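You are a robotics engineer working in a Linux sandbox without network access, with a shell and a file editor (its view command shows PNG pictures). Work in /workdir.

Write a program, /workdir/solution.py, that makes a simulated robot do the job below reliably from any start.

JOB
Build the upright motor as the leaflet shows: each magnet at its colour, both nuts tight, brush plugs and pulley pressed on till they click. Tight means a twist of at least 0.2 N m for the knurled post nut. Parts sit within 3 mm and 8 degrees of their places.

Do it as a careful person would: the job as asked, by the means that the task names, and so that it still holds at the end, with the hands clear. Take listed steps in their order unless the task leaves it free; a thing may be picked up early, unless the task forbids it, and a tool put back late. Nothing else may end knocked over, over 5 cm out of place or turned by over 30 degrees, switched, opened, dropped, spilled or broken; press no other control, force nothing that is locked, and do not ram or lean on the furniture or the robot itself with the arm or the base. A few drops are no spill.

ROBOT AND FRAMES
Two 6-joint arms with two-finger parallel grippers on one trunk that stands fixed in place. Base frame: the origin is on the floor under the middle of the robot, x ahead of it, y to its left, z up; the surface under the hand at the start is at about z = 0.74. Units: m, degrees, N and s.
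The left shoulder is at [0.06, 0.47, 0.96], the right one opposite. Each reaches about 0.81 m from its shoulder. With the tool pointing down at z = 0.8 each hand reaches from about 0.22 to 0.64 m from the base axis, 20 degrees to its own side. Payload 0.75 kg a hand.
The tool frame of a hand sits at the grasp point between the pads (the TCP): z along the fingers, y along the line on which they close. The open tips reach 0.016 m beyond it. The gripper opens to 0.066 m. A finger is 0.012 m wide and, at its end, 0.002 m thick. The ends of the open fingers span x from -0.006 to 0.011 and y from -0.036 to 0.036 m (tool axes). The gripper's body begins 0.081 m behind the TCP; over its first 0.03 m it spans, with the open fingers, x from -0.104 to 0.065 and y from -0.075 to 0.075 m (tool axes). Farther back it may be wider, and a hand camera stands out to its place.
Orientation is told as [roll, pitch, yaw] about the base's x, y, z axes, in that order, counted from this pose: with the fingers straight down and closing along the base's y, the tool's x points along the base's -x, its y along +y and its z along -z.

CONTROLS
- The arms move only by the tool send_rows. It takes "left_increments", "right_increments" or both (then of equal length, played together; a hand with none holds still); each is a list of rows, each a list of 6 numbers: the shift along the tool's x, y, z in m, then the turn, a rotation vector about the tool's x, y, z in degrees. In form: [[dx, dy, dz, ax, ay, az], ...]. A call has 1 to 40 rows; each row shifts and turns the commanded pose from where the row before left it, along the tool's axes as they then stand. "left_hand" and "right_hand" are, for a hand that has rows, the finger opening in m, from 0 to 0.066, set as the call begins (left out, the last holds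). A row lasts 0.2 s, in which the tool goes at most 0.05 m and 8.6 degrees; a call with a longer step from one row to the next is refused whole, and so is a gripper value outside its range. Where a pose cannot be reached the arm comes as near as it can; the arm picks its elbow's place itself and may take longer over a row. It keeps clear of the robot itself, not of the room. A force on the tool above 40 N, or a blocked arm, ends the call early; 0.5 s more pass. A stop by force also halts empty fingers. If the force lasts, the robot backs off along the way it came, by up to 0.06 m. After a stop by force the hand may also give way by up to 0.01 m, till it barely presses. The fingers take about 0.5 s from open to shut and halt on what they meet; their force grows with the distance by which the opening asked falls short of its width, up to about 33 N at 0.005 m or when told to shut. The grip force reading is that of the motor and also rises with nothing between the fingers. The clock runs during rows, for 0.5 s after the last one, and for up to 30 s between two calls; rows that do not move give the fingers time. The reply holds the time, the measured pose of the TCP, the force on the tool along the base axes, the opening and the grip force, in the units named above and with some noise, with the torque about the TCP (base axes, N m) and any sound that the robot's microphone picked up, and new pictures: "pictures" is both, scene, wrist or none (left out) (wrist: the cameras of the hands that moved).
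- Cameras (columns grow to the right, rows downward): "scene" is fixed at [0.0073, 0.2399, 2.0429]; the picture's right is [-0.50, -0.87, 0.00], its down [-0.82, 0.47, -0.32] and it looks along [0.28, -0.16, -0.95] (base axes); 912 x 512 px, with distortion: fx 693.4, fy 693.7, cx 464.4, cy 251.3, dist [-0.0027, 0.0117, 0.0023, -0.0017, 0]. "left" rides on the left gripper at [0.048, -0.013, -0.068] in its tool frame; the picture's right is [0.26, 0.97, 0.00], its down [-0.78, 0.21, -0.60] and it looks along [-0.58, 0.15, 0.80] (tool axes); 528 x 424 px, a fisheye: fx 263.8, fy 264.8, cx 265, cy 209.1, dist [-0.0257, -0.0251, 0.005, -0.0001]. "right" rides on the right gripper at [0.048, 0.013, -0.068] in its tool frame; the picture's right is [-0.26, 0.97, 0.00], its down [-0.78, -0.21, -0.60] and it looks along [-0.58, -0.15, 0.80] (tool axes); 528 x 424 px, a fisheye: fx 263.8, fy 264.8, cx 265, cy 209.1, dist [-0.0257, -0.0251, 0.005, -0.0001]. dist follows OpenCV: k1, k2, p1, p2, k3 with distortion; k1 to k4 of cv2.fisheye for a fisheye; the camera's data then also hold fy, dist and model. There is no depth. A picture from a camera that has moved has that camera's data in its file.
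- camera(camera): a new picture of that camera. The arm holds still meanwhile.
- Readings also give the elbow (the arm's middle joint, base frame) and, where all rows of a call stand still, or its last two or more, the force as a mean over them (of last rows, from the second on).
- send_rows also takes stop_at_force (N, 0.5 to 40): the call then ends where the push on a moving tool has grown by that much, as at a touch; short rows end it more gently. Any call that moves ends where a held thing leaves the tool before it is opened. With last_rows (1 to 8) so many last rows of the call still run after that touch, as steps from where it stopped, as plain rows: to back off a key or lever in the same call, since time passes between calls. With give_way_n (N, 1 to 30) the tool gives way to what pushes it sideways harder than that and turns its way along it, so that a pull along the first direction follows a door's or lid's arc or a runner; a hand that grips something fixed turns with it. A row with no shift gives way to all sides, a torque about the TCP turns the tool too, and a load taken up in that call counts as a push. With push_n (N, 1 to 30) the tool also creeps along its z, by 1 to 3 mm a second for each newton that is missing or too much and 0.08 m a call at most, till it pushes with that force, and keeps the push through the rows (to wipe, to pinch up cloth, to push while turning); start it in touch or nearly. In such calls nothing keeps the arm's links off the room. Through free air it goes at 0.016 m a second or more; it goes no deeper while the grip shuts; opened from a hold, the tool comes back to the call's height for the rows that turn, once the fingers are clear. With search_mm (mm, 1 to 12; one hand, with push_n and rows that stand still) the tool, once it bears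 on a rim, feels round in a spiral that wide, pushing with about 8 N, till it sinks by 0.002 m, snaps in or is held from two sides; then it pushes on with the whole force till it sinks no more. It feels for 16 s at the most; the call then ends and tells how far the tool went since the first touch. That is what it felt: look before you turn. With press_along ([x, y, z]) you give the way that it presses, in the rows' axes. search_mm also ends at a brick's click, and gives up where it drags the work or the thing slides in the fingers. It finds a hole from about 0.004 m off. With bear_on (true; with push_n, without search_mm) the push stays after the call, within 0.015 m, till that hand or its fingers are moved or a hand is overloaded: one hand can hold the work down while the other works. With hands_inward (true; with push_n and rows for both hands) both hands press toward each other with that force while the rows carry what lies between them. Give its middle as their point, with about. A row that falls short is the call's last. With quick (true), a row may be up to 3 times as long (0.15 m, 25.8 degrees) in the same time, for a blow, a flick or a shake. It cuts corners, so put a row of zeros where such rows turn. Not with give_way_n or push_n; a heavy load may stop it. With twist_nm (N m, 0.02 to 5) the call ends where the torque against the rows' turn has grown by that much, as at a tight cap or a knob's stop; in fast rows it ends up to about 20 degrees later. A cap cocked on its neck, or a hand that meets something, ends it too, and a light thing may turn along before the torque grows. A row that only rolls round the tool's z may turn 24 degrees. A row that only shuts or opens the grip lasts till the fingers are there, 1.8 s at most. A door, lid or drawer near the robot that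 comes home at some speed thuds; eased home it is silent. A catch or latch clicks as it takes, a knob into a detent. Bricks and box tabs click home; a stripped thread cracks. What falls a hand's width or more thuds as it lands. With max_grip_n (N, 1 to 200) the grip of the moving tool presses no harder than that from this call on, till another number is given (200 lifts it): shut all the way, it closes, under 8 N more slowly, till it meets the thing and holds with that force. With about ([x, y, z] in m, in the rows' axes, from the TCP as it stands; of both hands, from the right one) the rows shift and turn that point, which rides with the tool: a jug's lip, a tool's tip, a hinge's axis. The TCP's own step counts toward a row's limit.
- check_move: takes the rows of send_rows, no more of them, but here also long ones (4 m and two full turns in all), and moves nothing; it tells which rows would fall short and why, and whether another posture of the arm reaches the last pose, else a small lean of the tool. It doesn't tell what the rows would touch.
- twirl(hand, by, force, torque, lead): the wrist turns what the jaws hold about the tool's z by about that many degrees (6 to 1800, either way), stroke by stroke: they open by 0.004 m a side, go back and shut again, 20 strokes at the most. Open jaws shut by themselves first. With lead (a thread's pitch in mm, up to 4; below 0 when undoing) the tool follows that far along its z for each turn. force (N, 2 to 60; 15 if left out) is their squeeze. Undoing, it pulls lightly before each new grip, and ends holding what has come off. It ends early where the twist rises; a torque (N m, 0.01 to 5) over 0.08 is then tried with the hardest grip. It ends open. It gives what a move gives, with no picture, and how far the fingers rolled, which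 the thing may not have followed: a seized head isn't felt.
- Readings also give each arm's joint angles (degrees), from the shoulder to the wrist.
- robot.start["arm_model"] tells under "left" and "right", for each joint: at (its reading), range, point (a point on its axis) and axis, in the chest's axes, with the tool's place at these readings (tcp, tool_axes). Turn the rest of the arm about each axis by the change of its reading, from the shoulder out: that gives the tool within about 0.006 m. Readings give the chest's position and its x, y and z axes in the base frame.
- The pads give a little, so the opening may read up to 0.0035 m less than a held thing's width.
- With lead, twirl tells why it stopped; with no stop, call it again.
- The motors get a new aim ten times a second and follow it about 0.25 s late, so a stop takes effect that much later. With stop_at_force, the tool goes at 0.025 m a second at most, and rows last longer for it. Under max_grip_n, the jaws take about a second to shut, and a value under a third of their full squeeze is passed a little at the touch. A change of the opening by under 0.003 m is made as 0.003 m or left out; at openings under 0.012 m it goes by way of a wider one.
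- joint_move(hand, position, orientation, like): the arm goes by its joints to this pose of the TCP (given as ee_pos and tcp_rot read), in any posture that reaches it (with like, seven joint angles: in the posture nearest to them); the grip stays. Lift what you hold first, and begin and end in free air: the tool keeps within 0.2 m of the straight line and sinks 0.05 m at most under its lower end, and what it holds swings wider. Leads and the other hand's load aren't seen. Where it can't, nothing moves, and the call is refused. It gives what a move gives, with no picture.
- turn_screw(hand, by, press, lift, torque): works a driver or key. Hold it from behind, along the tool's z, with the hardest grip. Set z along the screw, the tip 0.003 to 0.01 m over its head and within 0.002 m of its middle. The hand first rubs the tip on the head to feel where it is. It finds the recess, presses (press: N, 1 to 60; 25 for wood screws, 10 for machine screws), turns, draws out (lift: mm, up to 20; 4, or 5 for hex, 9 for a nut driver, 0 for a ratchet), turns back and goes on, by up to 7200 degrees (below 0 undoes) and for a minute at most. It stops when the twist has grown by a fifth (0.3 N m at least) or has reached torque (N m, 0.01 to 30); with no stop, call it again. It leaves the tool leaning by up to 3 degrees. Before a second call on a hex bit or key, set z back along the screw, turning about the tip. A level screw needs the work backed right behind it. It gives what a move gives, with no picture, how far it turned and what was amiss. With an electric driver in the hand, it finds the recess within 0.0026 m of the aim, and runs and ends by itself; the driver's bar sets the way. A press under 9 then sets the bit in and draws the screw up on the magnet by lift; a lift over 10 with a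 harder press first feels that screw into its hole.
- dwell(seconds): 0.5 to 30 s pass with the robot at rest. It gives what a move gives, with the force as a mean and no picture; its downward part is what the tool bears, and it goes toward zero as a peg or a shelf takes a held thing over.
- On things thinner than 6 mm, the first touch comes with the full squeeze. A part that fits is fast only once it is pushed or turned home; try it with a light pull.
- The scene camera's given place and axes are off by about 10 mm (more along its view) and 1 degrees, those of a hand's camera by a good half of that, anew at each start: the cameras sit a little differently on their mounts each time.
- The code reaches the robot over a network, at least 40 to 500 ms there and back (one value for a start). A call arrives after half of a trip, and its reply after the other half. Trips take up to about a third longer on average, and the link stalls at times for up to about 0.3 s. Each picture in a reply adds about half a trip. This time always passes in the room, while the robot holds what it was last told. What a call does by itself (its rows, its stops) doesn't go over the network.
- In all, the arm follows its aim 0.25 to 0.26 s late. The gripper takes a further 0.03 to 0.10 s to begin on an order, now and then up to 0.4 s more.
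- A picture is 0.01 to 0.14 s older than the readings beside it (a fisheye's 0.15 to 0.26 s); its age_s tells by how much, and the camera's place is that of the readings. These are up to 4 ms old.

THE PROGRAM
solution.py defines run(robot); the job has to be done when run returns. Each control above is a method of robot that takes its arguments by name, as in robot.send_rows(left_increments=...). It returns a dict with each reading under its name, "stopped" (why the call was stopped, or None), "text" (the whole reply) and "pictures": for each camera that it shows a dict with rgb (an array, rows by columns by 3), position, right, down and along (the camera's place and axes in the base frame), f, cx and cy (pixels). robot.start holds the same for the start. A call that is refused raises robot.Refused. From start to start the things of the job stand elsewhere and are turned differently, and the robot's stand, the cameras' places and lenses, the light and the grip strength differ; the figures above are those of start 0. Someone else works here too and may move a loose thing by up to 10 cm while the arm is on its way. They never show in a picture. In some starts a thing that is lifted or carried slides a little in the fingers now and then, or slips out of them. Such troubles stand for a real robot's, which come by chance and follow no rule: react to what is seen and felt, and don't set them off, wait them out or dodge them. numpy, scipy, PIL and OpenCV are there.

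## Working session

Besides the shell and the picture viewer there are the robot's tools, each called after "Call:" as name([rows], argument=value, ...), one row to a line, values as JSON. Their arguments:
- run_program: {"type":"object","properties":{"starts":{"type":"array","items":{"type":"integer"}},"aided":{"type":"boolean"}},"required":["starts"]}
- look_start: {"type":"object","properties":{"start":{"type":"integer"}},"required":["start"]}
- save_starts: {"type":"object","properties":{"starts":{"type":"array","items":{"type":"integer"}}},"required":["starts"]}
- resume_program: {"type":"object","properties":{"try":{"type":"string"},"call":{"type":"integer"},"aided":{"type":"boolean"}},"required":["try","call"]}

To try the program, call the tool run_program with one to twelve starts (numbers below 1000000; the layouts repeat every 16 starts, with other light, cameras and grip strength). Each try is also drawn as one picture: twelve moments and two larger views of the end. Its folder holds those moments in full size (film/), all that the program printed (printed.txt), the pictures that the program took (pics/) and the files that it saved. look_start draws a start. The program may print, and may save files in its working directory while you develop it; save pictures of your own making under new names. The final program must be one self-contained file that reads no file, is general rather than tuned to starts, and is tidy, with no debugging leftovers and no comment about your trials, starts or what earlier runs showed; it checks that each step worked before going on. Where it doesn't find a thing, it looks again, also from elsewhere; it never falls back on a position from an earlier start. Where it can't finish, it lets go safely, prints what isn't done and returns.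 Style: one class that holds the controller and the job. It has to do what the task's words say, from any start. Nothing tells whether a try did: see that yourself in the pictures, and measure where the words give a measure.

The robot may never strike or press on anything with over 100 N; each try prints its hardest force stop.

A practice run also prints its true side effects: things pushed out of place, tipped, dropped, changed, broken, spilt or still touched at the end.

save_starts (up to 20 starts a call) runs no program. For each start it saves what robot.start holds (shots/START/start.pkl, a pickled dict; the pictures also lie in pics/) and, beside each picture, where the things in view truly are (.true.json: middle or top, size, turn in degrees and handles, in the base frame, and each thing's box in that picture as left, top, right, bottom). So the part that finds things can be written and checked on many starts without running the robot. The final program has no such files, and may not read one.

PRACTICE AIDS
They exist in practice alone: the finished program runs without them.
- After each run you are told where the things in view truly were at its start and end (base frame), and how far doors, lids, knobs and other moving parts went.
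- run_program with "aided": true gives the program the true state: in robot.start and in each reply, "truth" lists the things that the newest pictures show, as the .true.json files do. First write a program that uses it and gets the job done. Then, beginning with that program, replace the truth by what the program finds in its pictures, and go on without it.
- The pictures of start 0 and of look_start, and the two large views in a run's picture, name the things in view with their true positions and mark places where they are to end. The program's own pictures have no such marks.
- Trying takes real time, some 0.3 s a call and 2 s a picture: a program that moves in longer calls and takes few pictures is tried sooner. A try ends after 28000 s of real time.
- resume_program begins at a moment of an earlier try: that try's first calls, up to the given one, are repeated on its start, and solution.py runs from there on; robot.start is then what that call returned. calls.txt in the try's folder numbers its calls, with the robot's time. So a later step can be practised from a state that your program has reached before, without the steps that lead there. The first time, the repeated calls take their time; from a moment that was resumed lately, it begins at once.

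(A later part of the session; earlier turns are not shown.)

```bash
cd /workdir && cat src/e_control.py
```

```text
# ------------------------------------------------------------------ the controller and the job

WIDE_OPEN = 66.0
TABLE_HEIGHT, DECK_FRONT, DECK_TOP = 740.0, 173.0, 866.0
JOINT_OFFSET_SPREAD = np.array([2.0, 1, 1, 3, 2, 3])
JOINT_STIFFNESS = np.array([43, 265, 227, 78, 37, 10.4])  # N m a radian
JOINT_READINESS = np.array([0.12, 0.08, 1, 1, 1, 1])  # waist and shoulder hardly follow small steps
SET_DOWN_COST = 5.0
NUT_OPENING = 36.0
TIGHT_TWIST, AMPLE_TWIST = 0.2, 0.31  # N m


def poor_sight(tools, kind):
    """The cost of watching a held part from so low that distances are hard to tell, or from so high that it hides its pin."""
    angle = np.degrees(np.arccos(-tools[..., 2, :3] @ SIGHT))
    return (np.maximum(angle - 45, 0) / 15) ** 2 + (kind is PLUG) * (np.maximum(23 - angle, 0) / 6) ** 2


def cheapest_chain(start, table, seat):
    """Stances (station, carry, place) from the start to the seat, with up to two stops on the table between."""
    relay = table.costs.min(2)
    remaining, onward = [seat.costs.min((1, 2))], []
    for _ in range(2):
        onward.append(relay + remaining[-1][:, None])
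        remaining.append((relay + onward[-1].min(0)).min(1) + SET_DOWN_COST)
    totals = start.costs.min((1, 2)) + np.array(remaining)
    if totals.min() == np.inf:
        return None
    stops, carry = np.unravel_index(totals.argmin(), totals.shape)
    chain = [(start, carry, 0)]
    for costs in onward[:stops][::-1]:
        place = (relay[carry] + costs.min(0)).argmin()
        chain += [(table, carry, place), (table, costs[:, place].argmin(), place)]
        carry = chain[-1][1]
    return chain + [(seat, carry, 0)]


class MotorBuilder:
    """Drives both arms and puts the motor together. A step that goes wrong raises a RuntimeError."""

    def __init__(self, robot):
        self.robot, self.reply = robot, robot.start
        self.table, self.foot, self.area = TABLE_HEIGHT, None, None
        self.oriented, self.surveys, self.sightings = False, 0, {}
        self.clicked = False
        self.parts = {name: Record(name=name, kind=kind, seat=seat, mouths=mouths, pose=None, last_seen=None, fitted=False,
                                   done=False, failures=[])
                      for name, kind, seat, mouths in (*STEPS, ('parts block', BLOCK, None, None))}
        self.arms = {}
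        chest = shift(*np.multiply(robot.start['chest position'], 1000))
        for hand in HANDS:
            shoulder = apply(chest, np.multiply(robot.start['arm_model'][hand]['point'][1], 1000))
            self.arms[hand] = Record(shoulder=shoulder, offsets=np.zeros(6), command=self.reading(hand),
                                     mount=self.camera_mount(hand), held=None, parked=False)

    # ---------------------------------------------------------- readings

    def reading(self, hand):
        pose = shift(*np.multiply(self.reply[hand + '_ee_pos'], 1000))
        pose[:3, :3] = Rotation.from_euler('xyz', self.reply[hand + '_tcp_rot'], degrees=True).as_matrix()
        return pose @ POINTING_DOWN

    def angles(self, hand):
        """The joint angles as the motors read them."""
        return joints(self.arms[hand].shoulder, self.reading(hand))

    def aims(self, hand):
        """The joint angles as they are commanded."""
        return joints(self.arms[hand].shoulder, self.arms[hand].command)

    def tool(self, hand):
        """Where the tool truly is."""
        arm = self.arms[hand]
        return forward(arm.shoulder, self.angles(hand) + arm.offsets)

    def carried(self, hand):
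        """The true pose of what the hand holds."""
        return self.tool(hand) @ invert(self.arms[hand].held.grip)

    def opening(self, hand):
        return 1000 * self.reply[hand + '_gripper_width']

    def wrist_torque(self, hand):
        """The torque with which the wrist turns clockwise, its own friction included."""
        return -np.dot(self.reply[hand + '_torque'], self.reading(hand)[:3, 2])

    def camera_mount(self, hand):
        """The camera's true pose on the tool."""
        picture = self.reply['pictures'][hand]
        camera = shift(*np.multiply(picture['position'], 1000))
        camera[:3, :3] = Rotation.from_matrix(np.transpose([picture[k] for k in ('right', 'down', 'along')])).as_matrix()
        return locate_camera(picture, invert(self.reading(hand)) @ camera, self.opening(hand))

    def look(self, hand):
        self.send(hand, [], pictures='wrist')
        view = make_view(self.reply['pictures'][hand])
        view.hand, view.angles, view.jaws = hand, self.angles(hand), fingers(self.opening(hand))
        return self.situate(view)

    def situate(self, view):
        """Sets where a picture was taken from, by what is now known of the arm."""
        arm = self.arms[view.hand]
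        tool = forward(arm.shoulder, view.angles + arm.offsets)
        view.camera, view.obstacles = tool @ arm.mount, [(view.jaws, tool)]
        return view

    # ---------------------------------------------------------- motion

    def play(self, hand, rows, end, opening=None, **options):
        """Plays rows that lead the command to the pose end. Tells why the robot stopped them, if it did."""
        arm = self.arms[hand]
        options[hand + '_increments'] = (np.array(rows, float) / [1000, 1000, 1000, 1, 1, 1]).tolist()
        if opening is not None:
            options[hand + '_hand'] = float(np.clip(opening, 0, WIDE_OPEN)) / 1000
        try:
            self.reply = self.robot.send_rows(**options)
        except self.robot.Refused as refusal:
            raise RuntimeError(f'a move was refused: {refusal}') from refusal
        stopped = self.reply['stopped']
        arm.command = self.reading(hand) if stopped or 'out of reach' in self.reply['text'] else end
        arm.parked = False
        self.clicked |= any(sound in str(self.reply.get('heard')) for sound in ('snap', 'click'))
        self.debug('stopped', None, None, None, stopped) if stopped else None
        self.debug('heard', None, None, None, self.reply['heard']) if self.reply.get('heard') else None
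        self.debug('reach', None, None, None, [l for l in self.reply['text'].split('\n') if 'reach' in l]) if 'out of reach' in self.reply['text'] else None
        if arm.held and self.opening(hand) < max(arm.held.width - 5, 1):
            part, arm.held = arm.held, None
            self.squeeze(hand, part.width + 5)
            self.lose(part, self.tool(hand), 'is not between the fingers any more')
        return stopped

    def send(self, hand, path, rest=1, may_stop=False, **options):
        """Plays a path of joint angles, given as the motors are to read them. Tells whether it ran to its end."""
        arm = self.arms[hand]
        waypoints, commands = [arm.command, *(forward(arm.shoulder, q) for q in path)], []
        for a, b in zip(waypoints, waypoints[1:]):
            step = to_six(invert(a) @ b)
            count = int(max(length(step[:3]) / 45, length(step[3:]) / 8)) + 1
            commands += [blend(a, b, (i + 1) / count) for i in range(count)]
        commands += waypoints[-1:] * rest
        for first in range(0, len(commands), 40):
            rows, reached = [], arm.command
            for command in commands[first:first + 40]:
                step = to_six(invert(reached) @ command)
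                rows.append(np.r_[step[:3].round(1), step[3:].round(2)])  # as the robot rounds them
                reached = reached @ from_six(rows[-1])
            stopped = self.play(hand, rows, reached, **options)
            if stopped and not may_stop:
                raise RuntimeError(f'the {hand} arm was {stopped}')
            if stopped:
                return False
        return True

    def roll(self, hand, angle, step, wait=0, **options):
        """Turns the wrist alone, after waiting some rows for the fingers. Tells why it was stopped, if it was."""
        q, count = self.aims(hand), int(abs(angle) / step) + 1
        each = round(angle / count, 2)
        stopped = self.play(hand, [[0] * 6] * wait + [[0, 0, 0, 0, 0, each]] * count,
                            self.arms[hand].command @ turn('z', each * count), **options)
        if stopped:
            self.send(hand, [np.r_[q[:5], self.angles(hand)[5]]], rest=0, may_stop=True)
        return stopped

    def squeeze(self, hand, opening, **options):
        return self.send(hand, [], rest=4, opening=opening, **options)

    def reachable(self, hand, tool, reach=590):
        """The pose, drawn toward the shoulder as far as is needed to reach it."""
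        wrist = apply(tool, [0, 0, -WRIST_TO_TCP]) - self.arms[hand].shoulder
        spare = min(np.sqrt(reach ** 2 - wrist[2] ** 2) / length(wrist[:2]) - 1, 0)
        return shift(*(spare * wrist[:2])) @ tool

    def aloft(self, hand, tool):
        """The pose, raised until the hand and what it holds pass over everything on the table."""
        points = skin_of(fingers(WIDE_OPEN) + HOUSING)
        held = self.arms[hand].held
        if held:
            points = np.vstack([points, apply(invert(held.grip), held.kind.skin)])
        return self.reachable(hand, shift(z=max(self.table + 132 - apply(tool, points)[:, 2].min(), 0)) @ tool)

    def travel(self, hand, goal, opening=None, rest=1):
        """Goes up, across and down to a true pose. The fingers take a new opening only when they are up."""
        arm = self.arms[hand]

        def upright_way(tool):
            heights = np.arange(0, self.aloft(hand, tool)[2, 3] - tool[2, 3], 14)
            return [joints(arm.shoulder, self.reachable(hand, shift(z=z) @ tool, 594)) - arm.offsets for z in heights]

        start = self.tool(hand)
        ends = [joints(arm.shoulder, self.aloft(hand, tool)) for tool in (start, goal)]
        count = int(np.abs(ends[1] - ends[0]) @ [1 / 3, 1 / 5, 1 / 5, 1 / 9, 1 / 9, 1 / 9]) + 2
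        across = [joints(arm.shoulder, self.aloft(hand, forward(arm.shoulder, q))) - arm.offsets
                  for q in np.linspace(*ends, count)]
        up = upright_way(start)[1:] + across[:1]
        if opening is not None and len(up) > 1:
            self.send(hand, up, rest=0)
            up = []
        self.send(hand, up + across + upright_way(goal)[::-1], rest=rest, opening=opening)

    def park(self, hand):
        side = HANDS[hand]
        if not self.arms[hand].parked:
            self.travel(hand, shift(300, side * 420, self.table + 260) @ turn('z', -side * 12) @ POINTING_DOWN, rest=0)
            self.arms[hand].parked = True

    def make_way_for(self, hand):
        for other in HANDS:
            if other != hand:
                self.park(other)

    def nearer_hand(self, pose):
        return min(HANDS, key=lambda hand: length(pose[:2, 3] - self.arms[hand].shoulder[:2]))

    def look_at(self, hand, place, distance, bearing=0, slant=25, roll=0):
        """Takes a picture from the shoulder's side that has a place on the table in its clear part."""
        arm, target = self.arms[hand], np.array([max(place[0], 240), place[1], self.table])
        facing = turn('z', heading(target - arm.shoulder) + HANDS[hand] * bearing)
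        for lean in range(slant - 20, 50, 3):
            tool = facing @ turn('y', -lean) @ turn('z', roll) @ POINTING_DOWN
            sight = apply(tool @ turn('y', -20), [0, 0, distance])
            tool[:3, 3] = target - sight - apply(tool, arm.mount[:3, 3])
            tool[:3, 3] += sight / sight[2] * max(self.table + 155 - tool[2, 3], 0)
            if length(apply(tool, [0, 0, -WRIST_TO_TCP]) - arm.shoulder) < 575:
                break
        self.make_way_for(hand)
        self.travel(hand, tool, WIDE_OPEN)
        return self.look(hand)

    # ---------------------------------------------------------- fine motion

    def glide(self, hand, goal, pace=8.0, **options):
        """Moves straight to a true pose, taking the joints' present lag along."""
        shoulder, start = self.arms[hand].shoulder, self.tool(hand)
        lag = self.aims(hand) - joints(shoulder, start)
        way = to_six(invert(start) @ goal)
        count = int(max(length(way[:3]) / pace, length(way[3:]) / 5)) + 1
        shares = np.linspace(0, 1, count + 1)[1:]
        self.send(hand, [joints(shoulder, blend(start, goal, share)) + lag for share in shares], **options)

    def lift(self, hand, height):
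        self.glide(hand, self.reachable(hand, shift(z=height) @ self.tool(hand), 596), pace=5)

    def settle(self, hand, goal, tolerance=1.2, tries=5, point=FINGERTIP):
        """Corrects the arm in free air until a point on the tool is where it lies in a true pose."""
        arm = self.arms[hand]
        for _ in range(tries):
            off = to_six(invert(goal @ shift(*point)) @ self.tool(hand) @ shift(*point))
            if length(off[:3]) < tolerance and length(off[3:5]) < 1 and abs(off[5]) < tolerance / 2:
                return
            if length(off[:3]) < 4 and length(off[3:5]) < 1:
                self.bounce(hand, self.steer(hand, self.aims(hand), point, -0.7 * goal[:3, :3] @ off[:3], -0.7 * off[5]))
            else:
                self.bounce(hand, self.aims(hand) + 0.8 * (joints(arm.shoulder, goal) - arm.offsets - self.angles(hand)))
        self.debug('unsettled', None, None, None, to_six(invert(goal @ shift(*point)) @ self.tool(hand) @ shift(*point)))

    def steer(self, hand, q, point, way, spin=0.0):
        """Joint angles that move a point on the tool a short way and spin the tool, by the joints that follow best."""
        shoulder = self.arms[hand].shoulder
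        at = forward(shoulder, q) @ shift(*point)
        rates = np.transpose([to_six(invert(at) @ forward(shoulder, q + 0.01 * unit) @ shift(*point)) for unit in np.eye(6)])
        wanted = np.r_[way @ at[:3, :3] * 4 / max(length(way), 4), spin]
        return q + JOINT_READINESS * np.linalg.lstsq(100 * rates[[0, 1, 2, 5]] * JOINT_READINESS, wanted, rcond=None)[0]

    def bounce(self, hand, q, height=22.0):
        """Comes down onto the joint angles from above, which takes up the play and repeats better than a small step."""
        shoulder = self.arms[hand].shoulder
        up = joints(shoulder, self.reachable(hand, shift(z=height) @ forward(shoulder, q), 600)) - q
        self.send(hand, [q + share * up for share in (1, 1, 1, 0.7, 0.45, 0.3, 0.15, 0)], give_way_n=30)

    def loaded(self, hand, q, point, force):
        """Joint aims that make the arm, stopped at the angles q, press down with a force at a point on the tool."""
        shoulder = self.arms[hand].shoulder
        levers = [apply(forward(shoulder, q + 0.01 * unit) - forward(shoulder, q), point)[2] for unit in np.eye(6)]
        return q - np.degrees(force * np.array(levers) / np.radians(10) / JOINT_STIFFNESS)

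    # ---------------------------------------------------------- planning

    def strain(self, hand, tools):
        """How awkward tool poses are for an arm; infinite where it cannot work."""
        shoulder = self.arms[hand].shoulder
        q, reach = joints(shoulder, tools), length(tools[..., :3, 3] - WRIST_TO_TCP * tools[..., :3, 2] - shoulder)
        cost = ((np.maximum(reach - 550, 0) / 25) ** 2 + (np.maximum(q[..., 1] - 64, 0) / 2.5) ** 2 + (q[..., 3] / 100) ** 2
                + (np.maximum(40 - q[..., 4], 0) / 15) ** 2 + (q[..., 5] / 130) ** 2 + 7.5 * (1 + tools[..., 2, 2]) + 30 * tools[..., 2, 1] ** 2)
        lowest = (tools[..., 2, :3] @ HOUSING_CORNERS.T).min(-1) + tools[..., 2, 3]
        works = ((reach < 592) & (reach > 250) & (q[..., 1] < 68.5) & (np.abs(q[..., 3]) < 130) & (q[..., 4] > 18)
                 & (q[..., 4] < 118) & (np.abs(q[..., 5]) < 165) & (lowest > self.table + 10))
        return np.where(works, cost, np.inf)

    def scenery(self, *without):
        """The bodies that stand on the table, with their poses; the foot comes first."""
        return [(FOOT, self.foot)] + [(part.kind.body, part.pose) for part in self.parts.values()
                                      if part.pose is not None and not any(part is other for other in without)]

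    def motor(self):
        """The foot as one body with the bridge and the nuts once they are tight, and the rest of the scenery."""
        firm = [self.parts[name] for name in ('bridge', 'left nut', 'right nut') if self.parts['right nut'].done]
        return FOOT + [placed(solid, part.seat) for part in firm for solid in part.kind.body], self.scenery(*firm)[1:]

    def cloud(self, without):
        return np.vstack([apply(pose, skin_of(body)) for body, pose in self.scenery(without)])

    def crowding(self, hand, tool, opening, cloud):
        """The cost of having the hand so near to the robot's own body and to other things."""
        arm, jaws = self.arms[hand], fingers(opening)
        points = apply(forward(arm.shoulder, joints(arm.shoulder, tool) - arm.offsets), skin_of(jaws + HOUSING))
        if ((points[:, 0] < DECK_FRONT) & (points[:, 2] < DECK_TOP)).any():
            return np.inf
        room = min(clearance(jaws, tool, cloud), clearance(HOUSING, tool, cloud) - 4)
        return np.inf if room < 1.2 else (max(7 - room, 0) / 2.5) ** 2

    def free_opening(self, hand, tool, part):
        """How wide the fingers can open round a part without coming near anything else."""
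        cloud = self.cloud(part)
        slope = abs(tool[2, 1]) * (apply(tool, FINGERTIP)[2] < self.table + 12)

        def cost(opening):
            lopsided = max((opening + part.width) / 2 * slope - 4.5, 0)
            return (min(self.crowding(hand, tool, opening, cloud), 20 + opening) + lopsided ** 2
                    - 1.8 * np.log(opening - part.width))

        return min((min(part.width + spare, WIDE_OPEN) for spare in (26, 20, 15, 11, 8, 5)), key=cost)

    def free_places(self, part, rest):
        """The part's poses in this rest on bare table, within the area that the parts came from."""
        radius = length(apply(rest, part.kind.skin)[:, :2]).max()
        spots = self.foot[:2, 3] + lattice((300, 300), (30, 30))
        spots = spots[self.area.find_simplex(spots) >= 0]
        spots = spots[KDTree(self.cloud(part)[:, :2]).query(spots)[0] > radius + 25]
        yaws = (0,) if turns_freely(part.kind, rest) else range(0, 360, 20)
        return [shift(*spot, self.table) @ turn('z', yaw) @ rest for spot in spots for yaw in yaws]

    def route(self, part, rest):
        """The next carry of a part: to its seat, or to a place on the table, in this rest, from which it gets there.

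        The chain of stances is chosen by strain; crowding, which takes longer to reckon, is added for those chosen.
        """
        kind, cloud = part.kind, self.cloud(part)
        carries = list(carries_for(kind, tilt(part.pose) > 45))

        def station(poses, rise, spare, inexact):
            costs = [np.maximum(*(self.strain(carry.hand, shift(z=z) @ poses @ carry.grip) for z in (0, rise)))
                     + (0 if carry.exact else inexact * carry.clumsy) for carry in carries]
            return Record(poses=poses, costs=np.array(costs), spare=spare, checked=set())

        places = self.free_places(part, rest)
        start = station(equivalents(kind, [part.pose], range(-32, 33, 8)), 40, 8, 1)
        table = station(equivalents(kind, places), 40, 10, 1) if places else start
        seat = station(equivalents(kind, [shift(z=3) @ self.foot @ part.seat @ kind.entry]),
                       part.mouths[0].height - part.seat[2, 3] + 11, 5, np.inf)
        seat.costs += [poor_sight(seat.poses @ carry.grip, kind) for carry in carries]
        for failure in part.failures:
            start.costs[[carry.hand == failure.hand and np.abs(carry.grip - failure.grip)[:3, :3].max() < 0.15
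                         for carry in carries]] += 3
        settled = False
        while not settled:
            chain, settled = cheapest_chain(start, table, seat), True
            if not chain:
                return None
            for stop, i, place in chain:
                stance, carry = (i, place, stop.costs[i, place].argmin()), carries[i]
                if stance not in stop.checked:
                    tool = stop.poses[stance[1:]] @ carry.grip
                    stop.costs[stance] += self.crowding(carry.hand, tool, carry.width + stop.spare, cloud)
                    stop.checked.add(stance)
                    settled = False
        plan = carries[chain[0][1]]
        plan.start, plan.end = (stop.poses[place, stop.costs[i, place].argmin()] for stop, i, place in chain[:2])
        plan.seat = invert(self.foot) @ shift(z=-3) @ plan.end if chain[1][0] is seat else None
        self.debug('route', None, None, None, (part.name, [(carries[c].hand[0], round(float(stop.costs[c, p].min()), 1)) for stop, c, p in chain], tilt(plan.start @ plan.grip @ POINTING_DOWN), tilt(plan.end @ plan.grip @ POINTING_DOWN), plan.width))
        return plan

    def plan_carry(self, part):
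        """Plans for a part. Where that cannot be taken, a loose one of the same kind takes its turn."""
        twins = [other for other in self.parts.values()
                 if other.kind is part.kind and other is not part and other.pose is not None and not other.fitted]
        for twin in (part, *twins):
            part.pose, twin.pose = twin.pose, part.pose
            for rest in sorted(part.kind.rests, key=lambda pose: length(pose[2, :3] - part.pose[2, :3])):
                plan = self.route(part, rest)
                if plan:
                    return plan
        self.oriented = False
        raise RuntimeError(f'no arm can take the {part.name} to its place')

    def easiest(self, hand, tools, part, opening, costs=0):
        """The least cost of strain and crowding among tool poses at a part, and the number of that pose."""
        cloud, best = self.cloud(part), (np.inf, 0)
        costs = costs + np.maximum(self.strain(hand, tools), self.strain(hand, shift(z=25) @ tools))
        for i in np.argsort(costs):
            if costs[i] < best[0]:
                best = min(best, (costs[i] + self.crowding(hand, tools[i], opening, cloud), i))
        return best

    def stance_over(self, part, point, opening):
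        """The hand and tool pose that most easily bring the fingers' toe to a true point on a fitted part."""
        tools = np.array([shift(*point) @ turn('z', bearing) @ turn('y', -lean) @ POINTING_DOWN @ shift(*-TOE)
                          for bearing in range(0, 360, 15) for lean in range(0, 31, 5)])
        (cost, i), hand = min((self.easiest(hand, tools, part, opening), hand) for hand in HANDS)
        if cost == np.inf:
            raise RuntimeError(f'no arm can reach the {part.name} on the motor')
        return hand, tools[i]

    def place_for(self, hand):
        """Where to put the held part down: as near to where it came from as the present grip allows."""
        part = self.arms[hand].held
        rest = min(part.kind.rests, key=lambda pose: length(pose[2, :3] - part.home[2, :3]))
        poses = equivalents(part.kind, [part.home, *self.free_places(part, rest)]).reshape(-1, 4, 4)
        detours = length(poses[:, :2, 3] - part.home[:2, 3]) / 30
        return poses[self.easiest(hand, poses @ part.grip, part, part.width + 8, detours)[1]]
```

```bash
cd /workdir && cat src/g_handling.py
```

```text
    # ---------------------------------------------------------- taking and putting

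    def reach_for(self, part, plan):
        """Brings the open fingers down on either side of a loose part, measuring it on the way."""
        hand, across = plan.hand, (part.pose @ plan.grip)[:3, 1]
        rise = apply(part.pose, part.kind.skin)[:, 2].max() - apply(part.pose @ plan.grip, FINGERTIP)[2] + 10
        above = shift(*rise * ([0, 0, 1] - across[2] * across) / (1 - across[2] ** 2))
        self.make_way_for(hand)
        self.travel(hand, self.reachable(hand, shift(z=28) @ above @ part.pose @ plan.grip), WIDE_OPEN)
        view = self.look(hand)
        self.confirm(part, view, 12)
        self.confirm_neighbours(part, view)
        part.failures.append(plan)  # until it has come off
        goal = part.pose @ plan.grip
        self.glide(hand, above @ goal, opening=self.free_opening(hand, goal, part))
        tolerance = np.clip((self.opening(hand) - part.width) / 6, 1.2, 2)
        self.settle(hand, above @ goal, tolerance)
        self.confirm(part, self.look(hand), 4)
        goal = part.pose @ plan.grip
        sunk = self.table + 0.6 - apply(goal, skin_of(fingers(self.opening(hand))))[:, 2].min()
        goal[2, 3] += max(sunk, 0)
        self.glide(hand, goal, pace=4)
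        self.settle(hand, goal, tolerance, 2)
        self.debug('at grasp', None, None, None, (to_six(invert(goal) @ self.tool(hand)), self.tool(hand)[2, 3] - goal[2, 3], sunk, self.opening(hand), self.reply[hand + '_wrist_force']))
        if self.tool(hand)[2, 3] > goal[2, 3] + 3.5:
            self.lift(hand, 30)
            self.lose(part, part.pose, 'is in the way of the fingers')
        if sunk > 0 and abs(across[2]) > 0.06:  # of two fingers at unlike heights, the lower one is to feel the table
            self.glide(hand, shift(z=-3) @ self.tool(hand))
            self.debug('felt', None, None, None, (self.tool(hand)[2, 3] - goal[2, 3], self.reply[hand + '_wrist_force']))

    def pick(self, part, plan):
        hand, arm = plan.hand, self.arms[plan.hand]
        part.pose, part.width = plan.start, plan.width
        self.reach_for(part, plan)
        opening, tool = self.opening(hand), self.tool(hand)
        if self.squeeze(hand, 0, max_grip_n=200, may_stop=True):
            tool = self.tool(hand)
        self.debug('shut', None, None, None, (self.opening(hand), self.reply[hand + '_finger_force'], self.reply[hand + '_wrist_force']))
        if abs(self.opening(hand) + 1 - part.width) > min(4, part.width / 2 + 0.5):
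            self.squeeze(hand, opening, may_stop=True)
            self.lose(part, part.pose, 'was not gripped well')
        grip = invert(part.pose) @ tool
        part.grip = invert(plan.swing) @ grip @ shift(y=(invert(grip) @ plan.grip)[1, 3])
        part.home, part.pose, arm.held = part.pose @ plan.swing, None, part
        part.struck, part.illusion = False, 0.0
        self.lift(hand, 30)
        self.refit_held(hand, self.look(hand))

    def let_go(self, hand, pose):
        arm = self.arms[hand]
        part, arm.held = arm.held, None
        part.pose = pose
        self.squeeze(hand, self.free_opening(hand, self.tool(hand), part))
        self.lift(hand, 36)

    def set_down(self, hand, pose):
        """Puts the held part on the table."""
        part = self.arms[hand].held
        self.travel(hand, self.reachable(hand, shift(z=25) @ pose @ part.grip))
        self.refit_held(hand, self.look(hand))
        self.glide(hand, shift(z=8) @ pose @ part.grip)
        self.settle(hand, shift(z=8) @ pose @ part.grip, 2.0, 3)
        self.glide(hand, shift(z=-3) @ pose @ part.grip, pace=2)
        self.debug('set down', None, None, None, to_six(invert(pose) @ self.carried(hand)))
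        self.let_go(hand, shift(*self.carried(hand)[:2, 3] - pose[:2, 3]) @ pose)

    def empty_hands(self):
        for hand, arm in self.arms.items():
            if arm.held:
                self.set_down(hand, self.place_for(hand))

    # ---------------------------------------------------------- putting a part in

    def over_seat(self, seat, mouth, height=0):
        """The true pose of a part on its way down to its seat, at a height over one of its mouths."""
        pose = shift(z=mouth.height + height - seat[2, 3]) @ seat @ shift(mouth.aside)
        result = self.foot @ pose
        if mouth.host:
            host = self.parts[mouth.host]
            result[:2, 3] = (host.pose @ invert(host.seat) @ pose)[:2, 3]
        return result

    def align(self, hand, seat):
        """Holds the part just over its first mouth and measures both anew."""
        part = self.arms[hand].held
        mouth = part.mouths[0]
        self.travel(hand, self.reachable(hand, self.over_seat(seat, mouth, 18) @ part.grip, 594))
        for hover, tolerance in ((12, 2.5), (6, 1.2), (6, 1.2)):
            before = self.over_seat(seat, mouth, hover) @ part.grip
            self.settle(hand, before, tolerance, point=invert(part.grip)[:3, 3])
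            view = self.look(hand)
            seen = self.refit_held(hand, view)
            self.refit_motor(view)
            if mouth.host:
                self.refit_host(self.parts[mouth.host], view)
            change = to_six(invert(before) @ self.over_seat(seat, mouth, hover) @ part.grip)
            if seen and hover == 6 and length(change) < 1.2:
                return
        if not seen:
            raise RuntimeError(f'the {part.name} cannot be made out between the fingers')

    def thread(self, hand, place, play, lift, doubt, pecks):
        """Pecks about a true point, ever deeper, until the held part's lower end sinks in or shifts in the fingers."""
        arm, part, width = self.arms[hand], self.arms[hand].held, self.opening(hand)
        point, spots = invert(part.grip)[:3, 3], lattice((4.5, 4.5), (0.3, 0.3))
        sight = (self.tool(hand)[:3, :3] @ SIGHT)[:2]
        vague = (0.45 / (sight @ sight + 1e-6) + 0.4) * (spots @ sight) ** 2
        belief = np.exp(-0.5 * (length(spots) ** 2 - vague) / doubt ** 2)
        nearby = length(spots[:, None] - spots) < play
        q = self.aims(hand)
        for _ in range(3):
            self.bounce(hand, q, lift - 8)
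            at = self.carried(hand)[:3, 3] - place
            self.debug('dry', None, None, None, at)
            if length(at[:2]) < 1.8:
                break
            q = self.steer(hand, q, point, np.r_[-0.7 * at[:2], 0])
        q = joints(arm.shoulder, shift(z=-5.2 - at[2]) @ arm.command)
        for _ in range(max(round(pecks * 0.9 / play), 3)):
            aim = spots[(nearby @ belief).argmax()]
            q = self.steer(hand, q, point, np.r_[0.7 * (aim - at[:2]), -0.4])
            self.bounce(hand, q, lift)
            if -2.3 < self.carried(hand)[2, 3] - place[2] < -1.1:
                self.send(hand, [joints(arm.shoulder, shift(z=-4) @ arm.command)], give_way_n=30)
            at = self.carried(hand)[:3, 3] - place
            self.debug('peck', None, None, None, (place[2] - self.table, aim, at, self.reply[hand + '_wrist_force'], self.opening(hand)))
            if at[2] < -2.3:
                excess = at[:2] * max(1 - 0.7 * play / length(at[:2]), 0)
                part.grip = invert(shift(*-excess) @ self.carried(hand)) @ self.tool(hand)
                return True
            if abs(self.opening(hand) - width) > 0.5:
                break
            belief *= 1 - 0.8 * np.exp(-0.5 * (length(spots - at[:2]) / (0.6 * play)) ** 2)
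        return False

    def lower(self, hand, goal):
        """Lowers the held part toward a true pose, and tells how far above it the part has stayed."""
        self.glide(hand, shift(*goal[:3, 3] - self.carried(hand)[:3, 3]) @ self.tool(hand), pace=3)
        self.debug('lower', None, None, None, (goal[2, 3] - self.table, self.carried(hand)[:3, 3] - goal[:3, 3], self.reply[hand + '_wrist_force']))
        return self.carried(hand)[2, 3] - goal[2, 3]

    def slide(self, hand, goal):
        """Steers the held part's lower end down a slant to a true point, and tells how far above that it has stayed."""
        arm, start = self.arms[hand], self.carried(hand)[:3, 3]
        for aim in np.linspace(start, goal, 9)[1:]:
            q = joints(arm.shoulder, shift(z=(goal[2] - start[2]) / 8) @ arm.command)
            way = 0.8 * (aim - self.carried(hand)[:3, 3]) * [1, 1, 0]
            self.send(hand, [self.steer(hand, q, invert(arm.held.grip)[:3, 3], way)])
            self.debug('slide', None, None, None, (aim[2] - self.table, self.carried(hand)[:3, 3] - aim, self.reply[hand + '_wrist_force']))
        return self.carried(hand)[2, 3] - goal[2]

    def enter(self, hand, seat, doubt, pecks):
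        """Takes the held part through its mouths and down to its seat. Tells whether it has got there."""
        part = self.arms[hand].held
        for mouth in part.mouths:
            depth = part.mouths[0].height - mouth.height
            if depth and self.lower(hand, self.over_seat(seat, mouth, 3)) > 6:
                return False
            lift = min(depth + 9, 27) if depth else 27
            if not self.thread(hand, self.over_seat(seat, mouth)[:3, 3], mouth.play, lift, doubt, pecks):
                return False
        if part.kind.drift:
            return self.slide(hand, apply(self.foot @ seat, [part.kind.drift, 0, -1])) < 3.8
        return self.lower(hand, self.over_seat(seat, mouth, seat[2, 3] + part.kind.proud - 3 - mouth.height)) < 7

    def put_in(self, part, plan):
        hand, self.clicked = plan.hand, False
        for doubt, pecks in ((0.9, 5), (1.3, 6), (1.7, 8), (2.0, 8)):
            self.align(hand, plan.seat)
            if length(to_six(invert(plan.grip) @ part.grip)[3:]) > 12:
                raise RuntimeError(f'the {part.name} has turned between the fingers')
            if self.enter(hand, plan.seat, doubt, pecks) or self.clicked:
                break
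            part.struck = True
        else:
            raise RuntimeError(f'the {part.name} does not go in')
        if part.kind.fastening == 'press':
            self.press(hand, apply(invert(part.grip), part.kind.hold), 25)
        part.fitted = True
        self.let_go(hand, self.foot @ shift(z=part.kind.proud) @ part.seat)
        self.check_seated(hand, part, part.kind.proud)

    def bring(self, part):
        """Takes a loose part to its seat, by way of the table where one carry will not do."""
        for _ in range(4):
            plan = self.plan_carry(part)
            self.pick(part, plan)
            if plan.seat is not None:
                self.put_in(part, plan)
                return
            self.set_down(plan.hand, plan.end @ plan.swing)
            part.failures.pop()
        raise RuntimeError(f'the {part.name} gets no nearer to its place')

    # ---------------------------------------------------------- pressing home

    def press(self, hand, point, most):
        """Presses down ever harder at a point on the tool, until something clicks."""
        q = self.aims(hand)
        for force in range(5, most + 1, 5):
            if self.clicked or not self.send(hand, [self.loaded(hand, q, point, force)], rest=2, may_stop=True):
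                break
            self.debug('press', None, None, None, (force, apply(invert(self.foot) @ self.tool(hand), point), self.reply[hand + '_wrist_force']))
        self.send(hand, [q], may_stop=True)

    def press_home(self, part):
        """Presses on a part with the fingertips; they straddle the shaft that comes through the pulley."""
        top, opening = [0, 0, 2 * part.kind.middle[2]], 9 if part.kind is PULLEY else 0
        hand, tool = self.stance_over(part, apply(part.pose, top), opening)
        self.make_way_for(hand)
        self.travel(hand, self.reachable(hand, shift(z=30) @ tool), 40)
        self.gap_under(part, self.look(hand))
        tool = shift(*apply(part.pose, top) - apply(tool, TOE)) @ tool
        self.glide(hand, shift(z=9) @ tool, opening=opening)
        self.settle(hand, shift(z=9) @ tool, tries=7)
        self.glide(hand, shift(z=-2) @ tool, pace=2)
        self.press(hand, TOE, 45)
        self.lift(hand, 40)
        self.squeeze(hand, 40)
        self.check_seated(hand, part, 0)
        if not self.clicked:
            raise RuntimeError(f'the {part.name} has not clicked')

    # ---------------------------------------------------------- the nuts

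    def nut_stance(self, hand, nut, height):
        """Tool pose with the wrist's axis through a nut and the fingertips at a height, as upright as the arm reaches."""
        shoulder, at = self.arms[hand].shoulder, apply(self.foot, [*nut.seat[:2, 3], height])
        lean = np.degrees(np.arcsin(max(length(at[:2] - shoulder[:2]) - 582, 0) / (WRIST_TO_TCP + FINGERTIP[2])))
        return shift(*at) @ turn('z', heading(at - shoulder)) @ turn('y', -lean) @ POINTING_DOWN @ shift(z=-FINGERTIP[2])

    def leave_nut(self, hand, nut, why):
        self.squeeze(hand, NUT_OPENING + 6)
        self.lift(hand, 30)
        raise RuntimeError(f'the fingers {why} the {nut.name}')

    def wind_back(self, hand, nut, angle, point):
        """Opens, turns the wrist back to an angle and brings a point on the tool back into the nut."""
        for attempt in range(4):
            off = apply(self.tool(hand), point) - apply(self.foot @ nut.seat, [0, 0, 7.5])
            if attempt and length(off) < 2:
                break
            q = self.steer(hand, self.aims(hand), point, -0.5 * off)
            self.send(hand, [q], opening=NUT_OPENING)
            if self.roll(hand, angle - q[5], 23, wait=3 if attempt else 0, twist_nm=0.1):
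                self.leave_nut(hand, nut, 'have caught on')
        self.debug('centred', None, None, None, (attempt, off))

    def tighten(self, hand, nut):
        """Turns a nut with the hardest grip, pressing down to hold the foot. Tells the highest twist that it has taken."""
        self.wind_back(hand, nut, -38, np.array([2.2, 0, 14]))
        self.roll(hand, 10, 4)
        friction, twists = self.wrist_torque(hand), [0.0]
        self.squeeze(hand, 0, max_grip_n=200)
        q = self.aims(hand)
        self.send(hand, [self.loaded(hand, q, FINGERTIP, 6)], rest=2)
        self.debug('loaded', None, None, None, (self.opening(hand), apply(invert(self.foot) @ self.tool(hand), FINGERTIP), self.reply[hand + '_wrist_force']))
        while len(twists) < 12 and max(twists) < AMPLE_TWIST and self.opening(hand) > NUT.width - 4:
            self.roll(hand, 4.5, 1.6)
            twists.append(self.wrist_torque(hand) - friction)
        self.debug('twists', None, None, None, (self.reply[hand + '_finger_force'], friction, np.array(twists[1:]), apply(invert(self.foot) @ self.tool(hand), FINGERTIP)))
        self.send(hand, [np.r_[q[:5], self.angles(hand)[5]]], may_stop=True)
        self.squeeze(hand, NUT_OPENING)
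        return max(twists)

    def run_down(self, hand, nut):
        """Turns a nut in strokes until it is down on the bridge: lightly at first, then firmly enough to feel it land."""
        signs = 0
        for _ in range(16):
            self.wind_back(hand, nut, -140, np.array([0, 0, 16.0]))
            gap = self.gap_under(nut, self.look(hand))
            if gap == np.inf:
                self.check_seated(hand, nut, NUT.proud)
                raise RuntimeError(f'the {nut.name} was out of sight')
            signs += gap < 0.3
            grip, step, twist = (9, 14, 0.06) if gap > 2.8 else (24, 9, 0.08)
            stopped = self.roll(hand, 280, step, wait=7, opening=0, max_grip_n=grip, twist_nm=twist)
            if self.opening(hand) < NUT.width - 2.2:
                self.leave_nut(hand, nut, 'have slipped off')
            if stopped and gap < 2.5 or signs > 2:
                return
        raise RuntimeError(f'the {nut.name} does not run down')

    def screw_down(self, nut):
        hand = self.nearer_hand(nut.pose)
        self.make_way_for(hand)
        self.travel(hand, self.reachable(hand, self.nut_stance(hand, nut, 118), 594), NUT_OPENING)
        self.refit_motor(self.look(hand))
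        self.glide(hand, self.nut_stance(hand, nut, 95), pace=4)
        self.settle(hand, self.nut_stance(hand, nut, 95), 1.5)
        self.roll(hand, -140 - self.aims(hand)[5], 23, wait=3)  # the arm sags onto its aim while the wrist turns
        self.run_down(hand, nut)
        tight = any(self.tighten(hand, nut) >= twist for twist in (AMPLE_TWIST, 1.25 * TIGHT_TWIST, TIGHT_TWIST))
        self.lift(hand, 30)
        self.check_seated(hand, nut, 0)
        if not tight:
            raise RuntimeError(f'the {nut.name} is not tight')

    # ---------------------------------------------------------- the job

    def install(self, part):
        """Does one step of the leaflet, and begins it anew after a mishap. Tells whether it is done."""
        for _ in range(6):
            try:
                self.empty_hands()
                self.find(part)
                if not part.fitted:
                    self.bring(part)
                if part.kind.fastening == 'screw':
                    self.screw_down(part)
                elif part.kind.fastening == 'press' and not self.clicked:
                    self.press_home(part)
                part.done, part.pose = True, self.foot @ part.seat
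                return True
            except RuntimeError as mishap:
                print(f'{part.name}: {mishap}')
                self.debug('MISHAP', None, None, None, mishap)
        return False

    def stand_clear(self):
        for _ in range(3):
            try:
                self.empty_hands()
                for hand in HANDS:
                    self.park(hand)
                return
            except RuntimeError as mishap:
                print(f'while standing clear: {mishap}')

    def build(self):
        to_do = [name for name, *_ in STEPS]
        while to_do and self.install(self.parts[to_do[0]]):
            self.debug('DONE', None, None, None, to_do[0])
            del to_do[0]
        self.stand_clear()
        print('Not done: ' + ', '.join(to_do) if to_do else 'The motor is built.')


def run(robot):
    MotorBuilder(robot).build()
```

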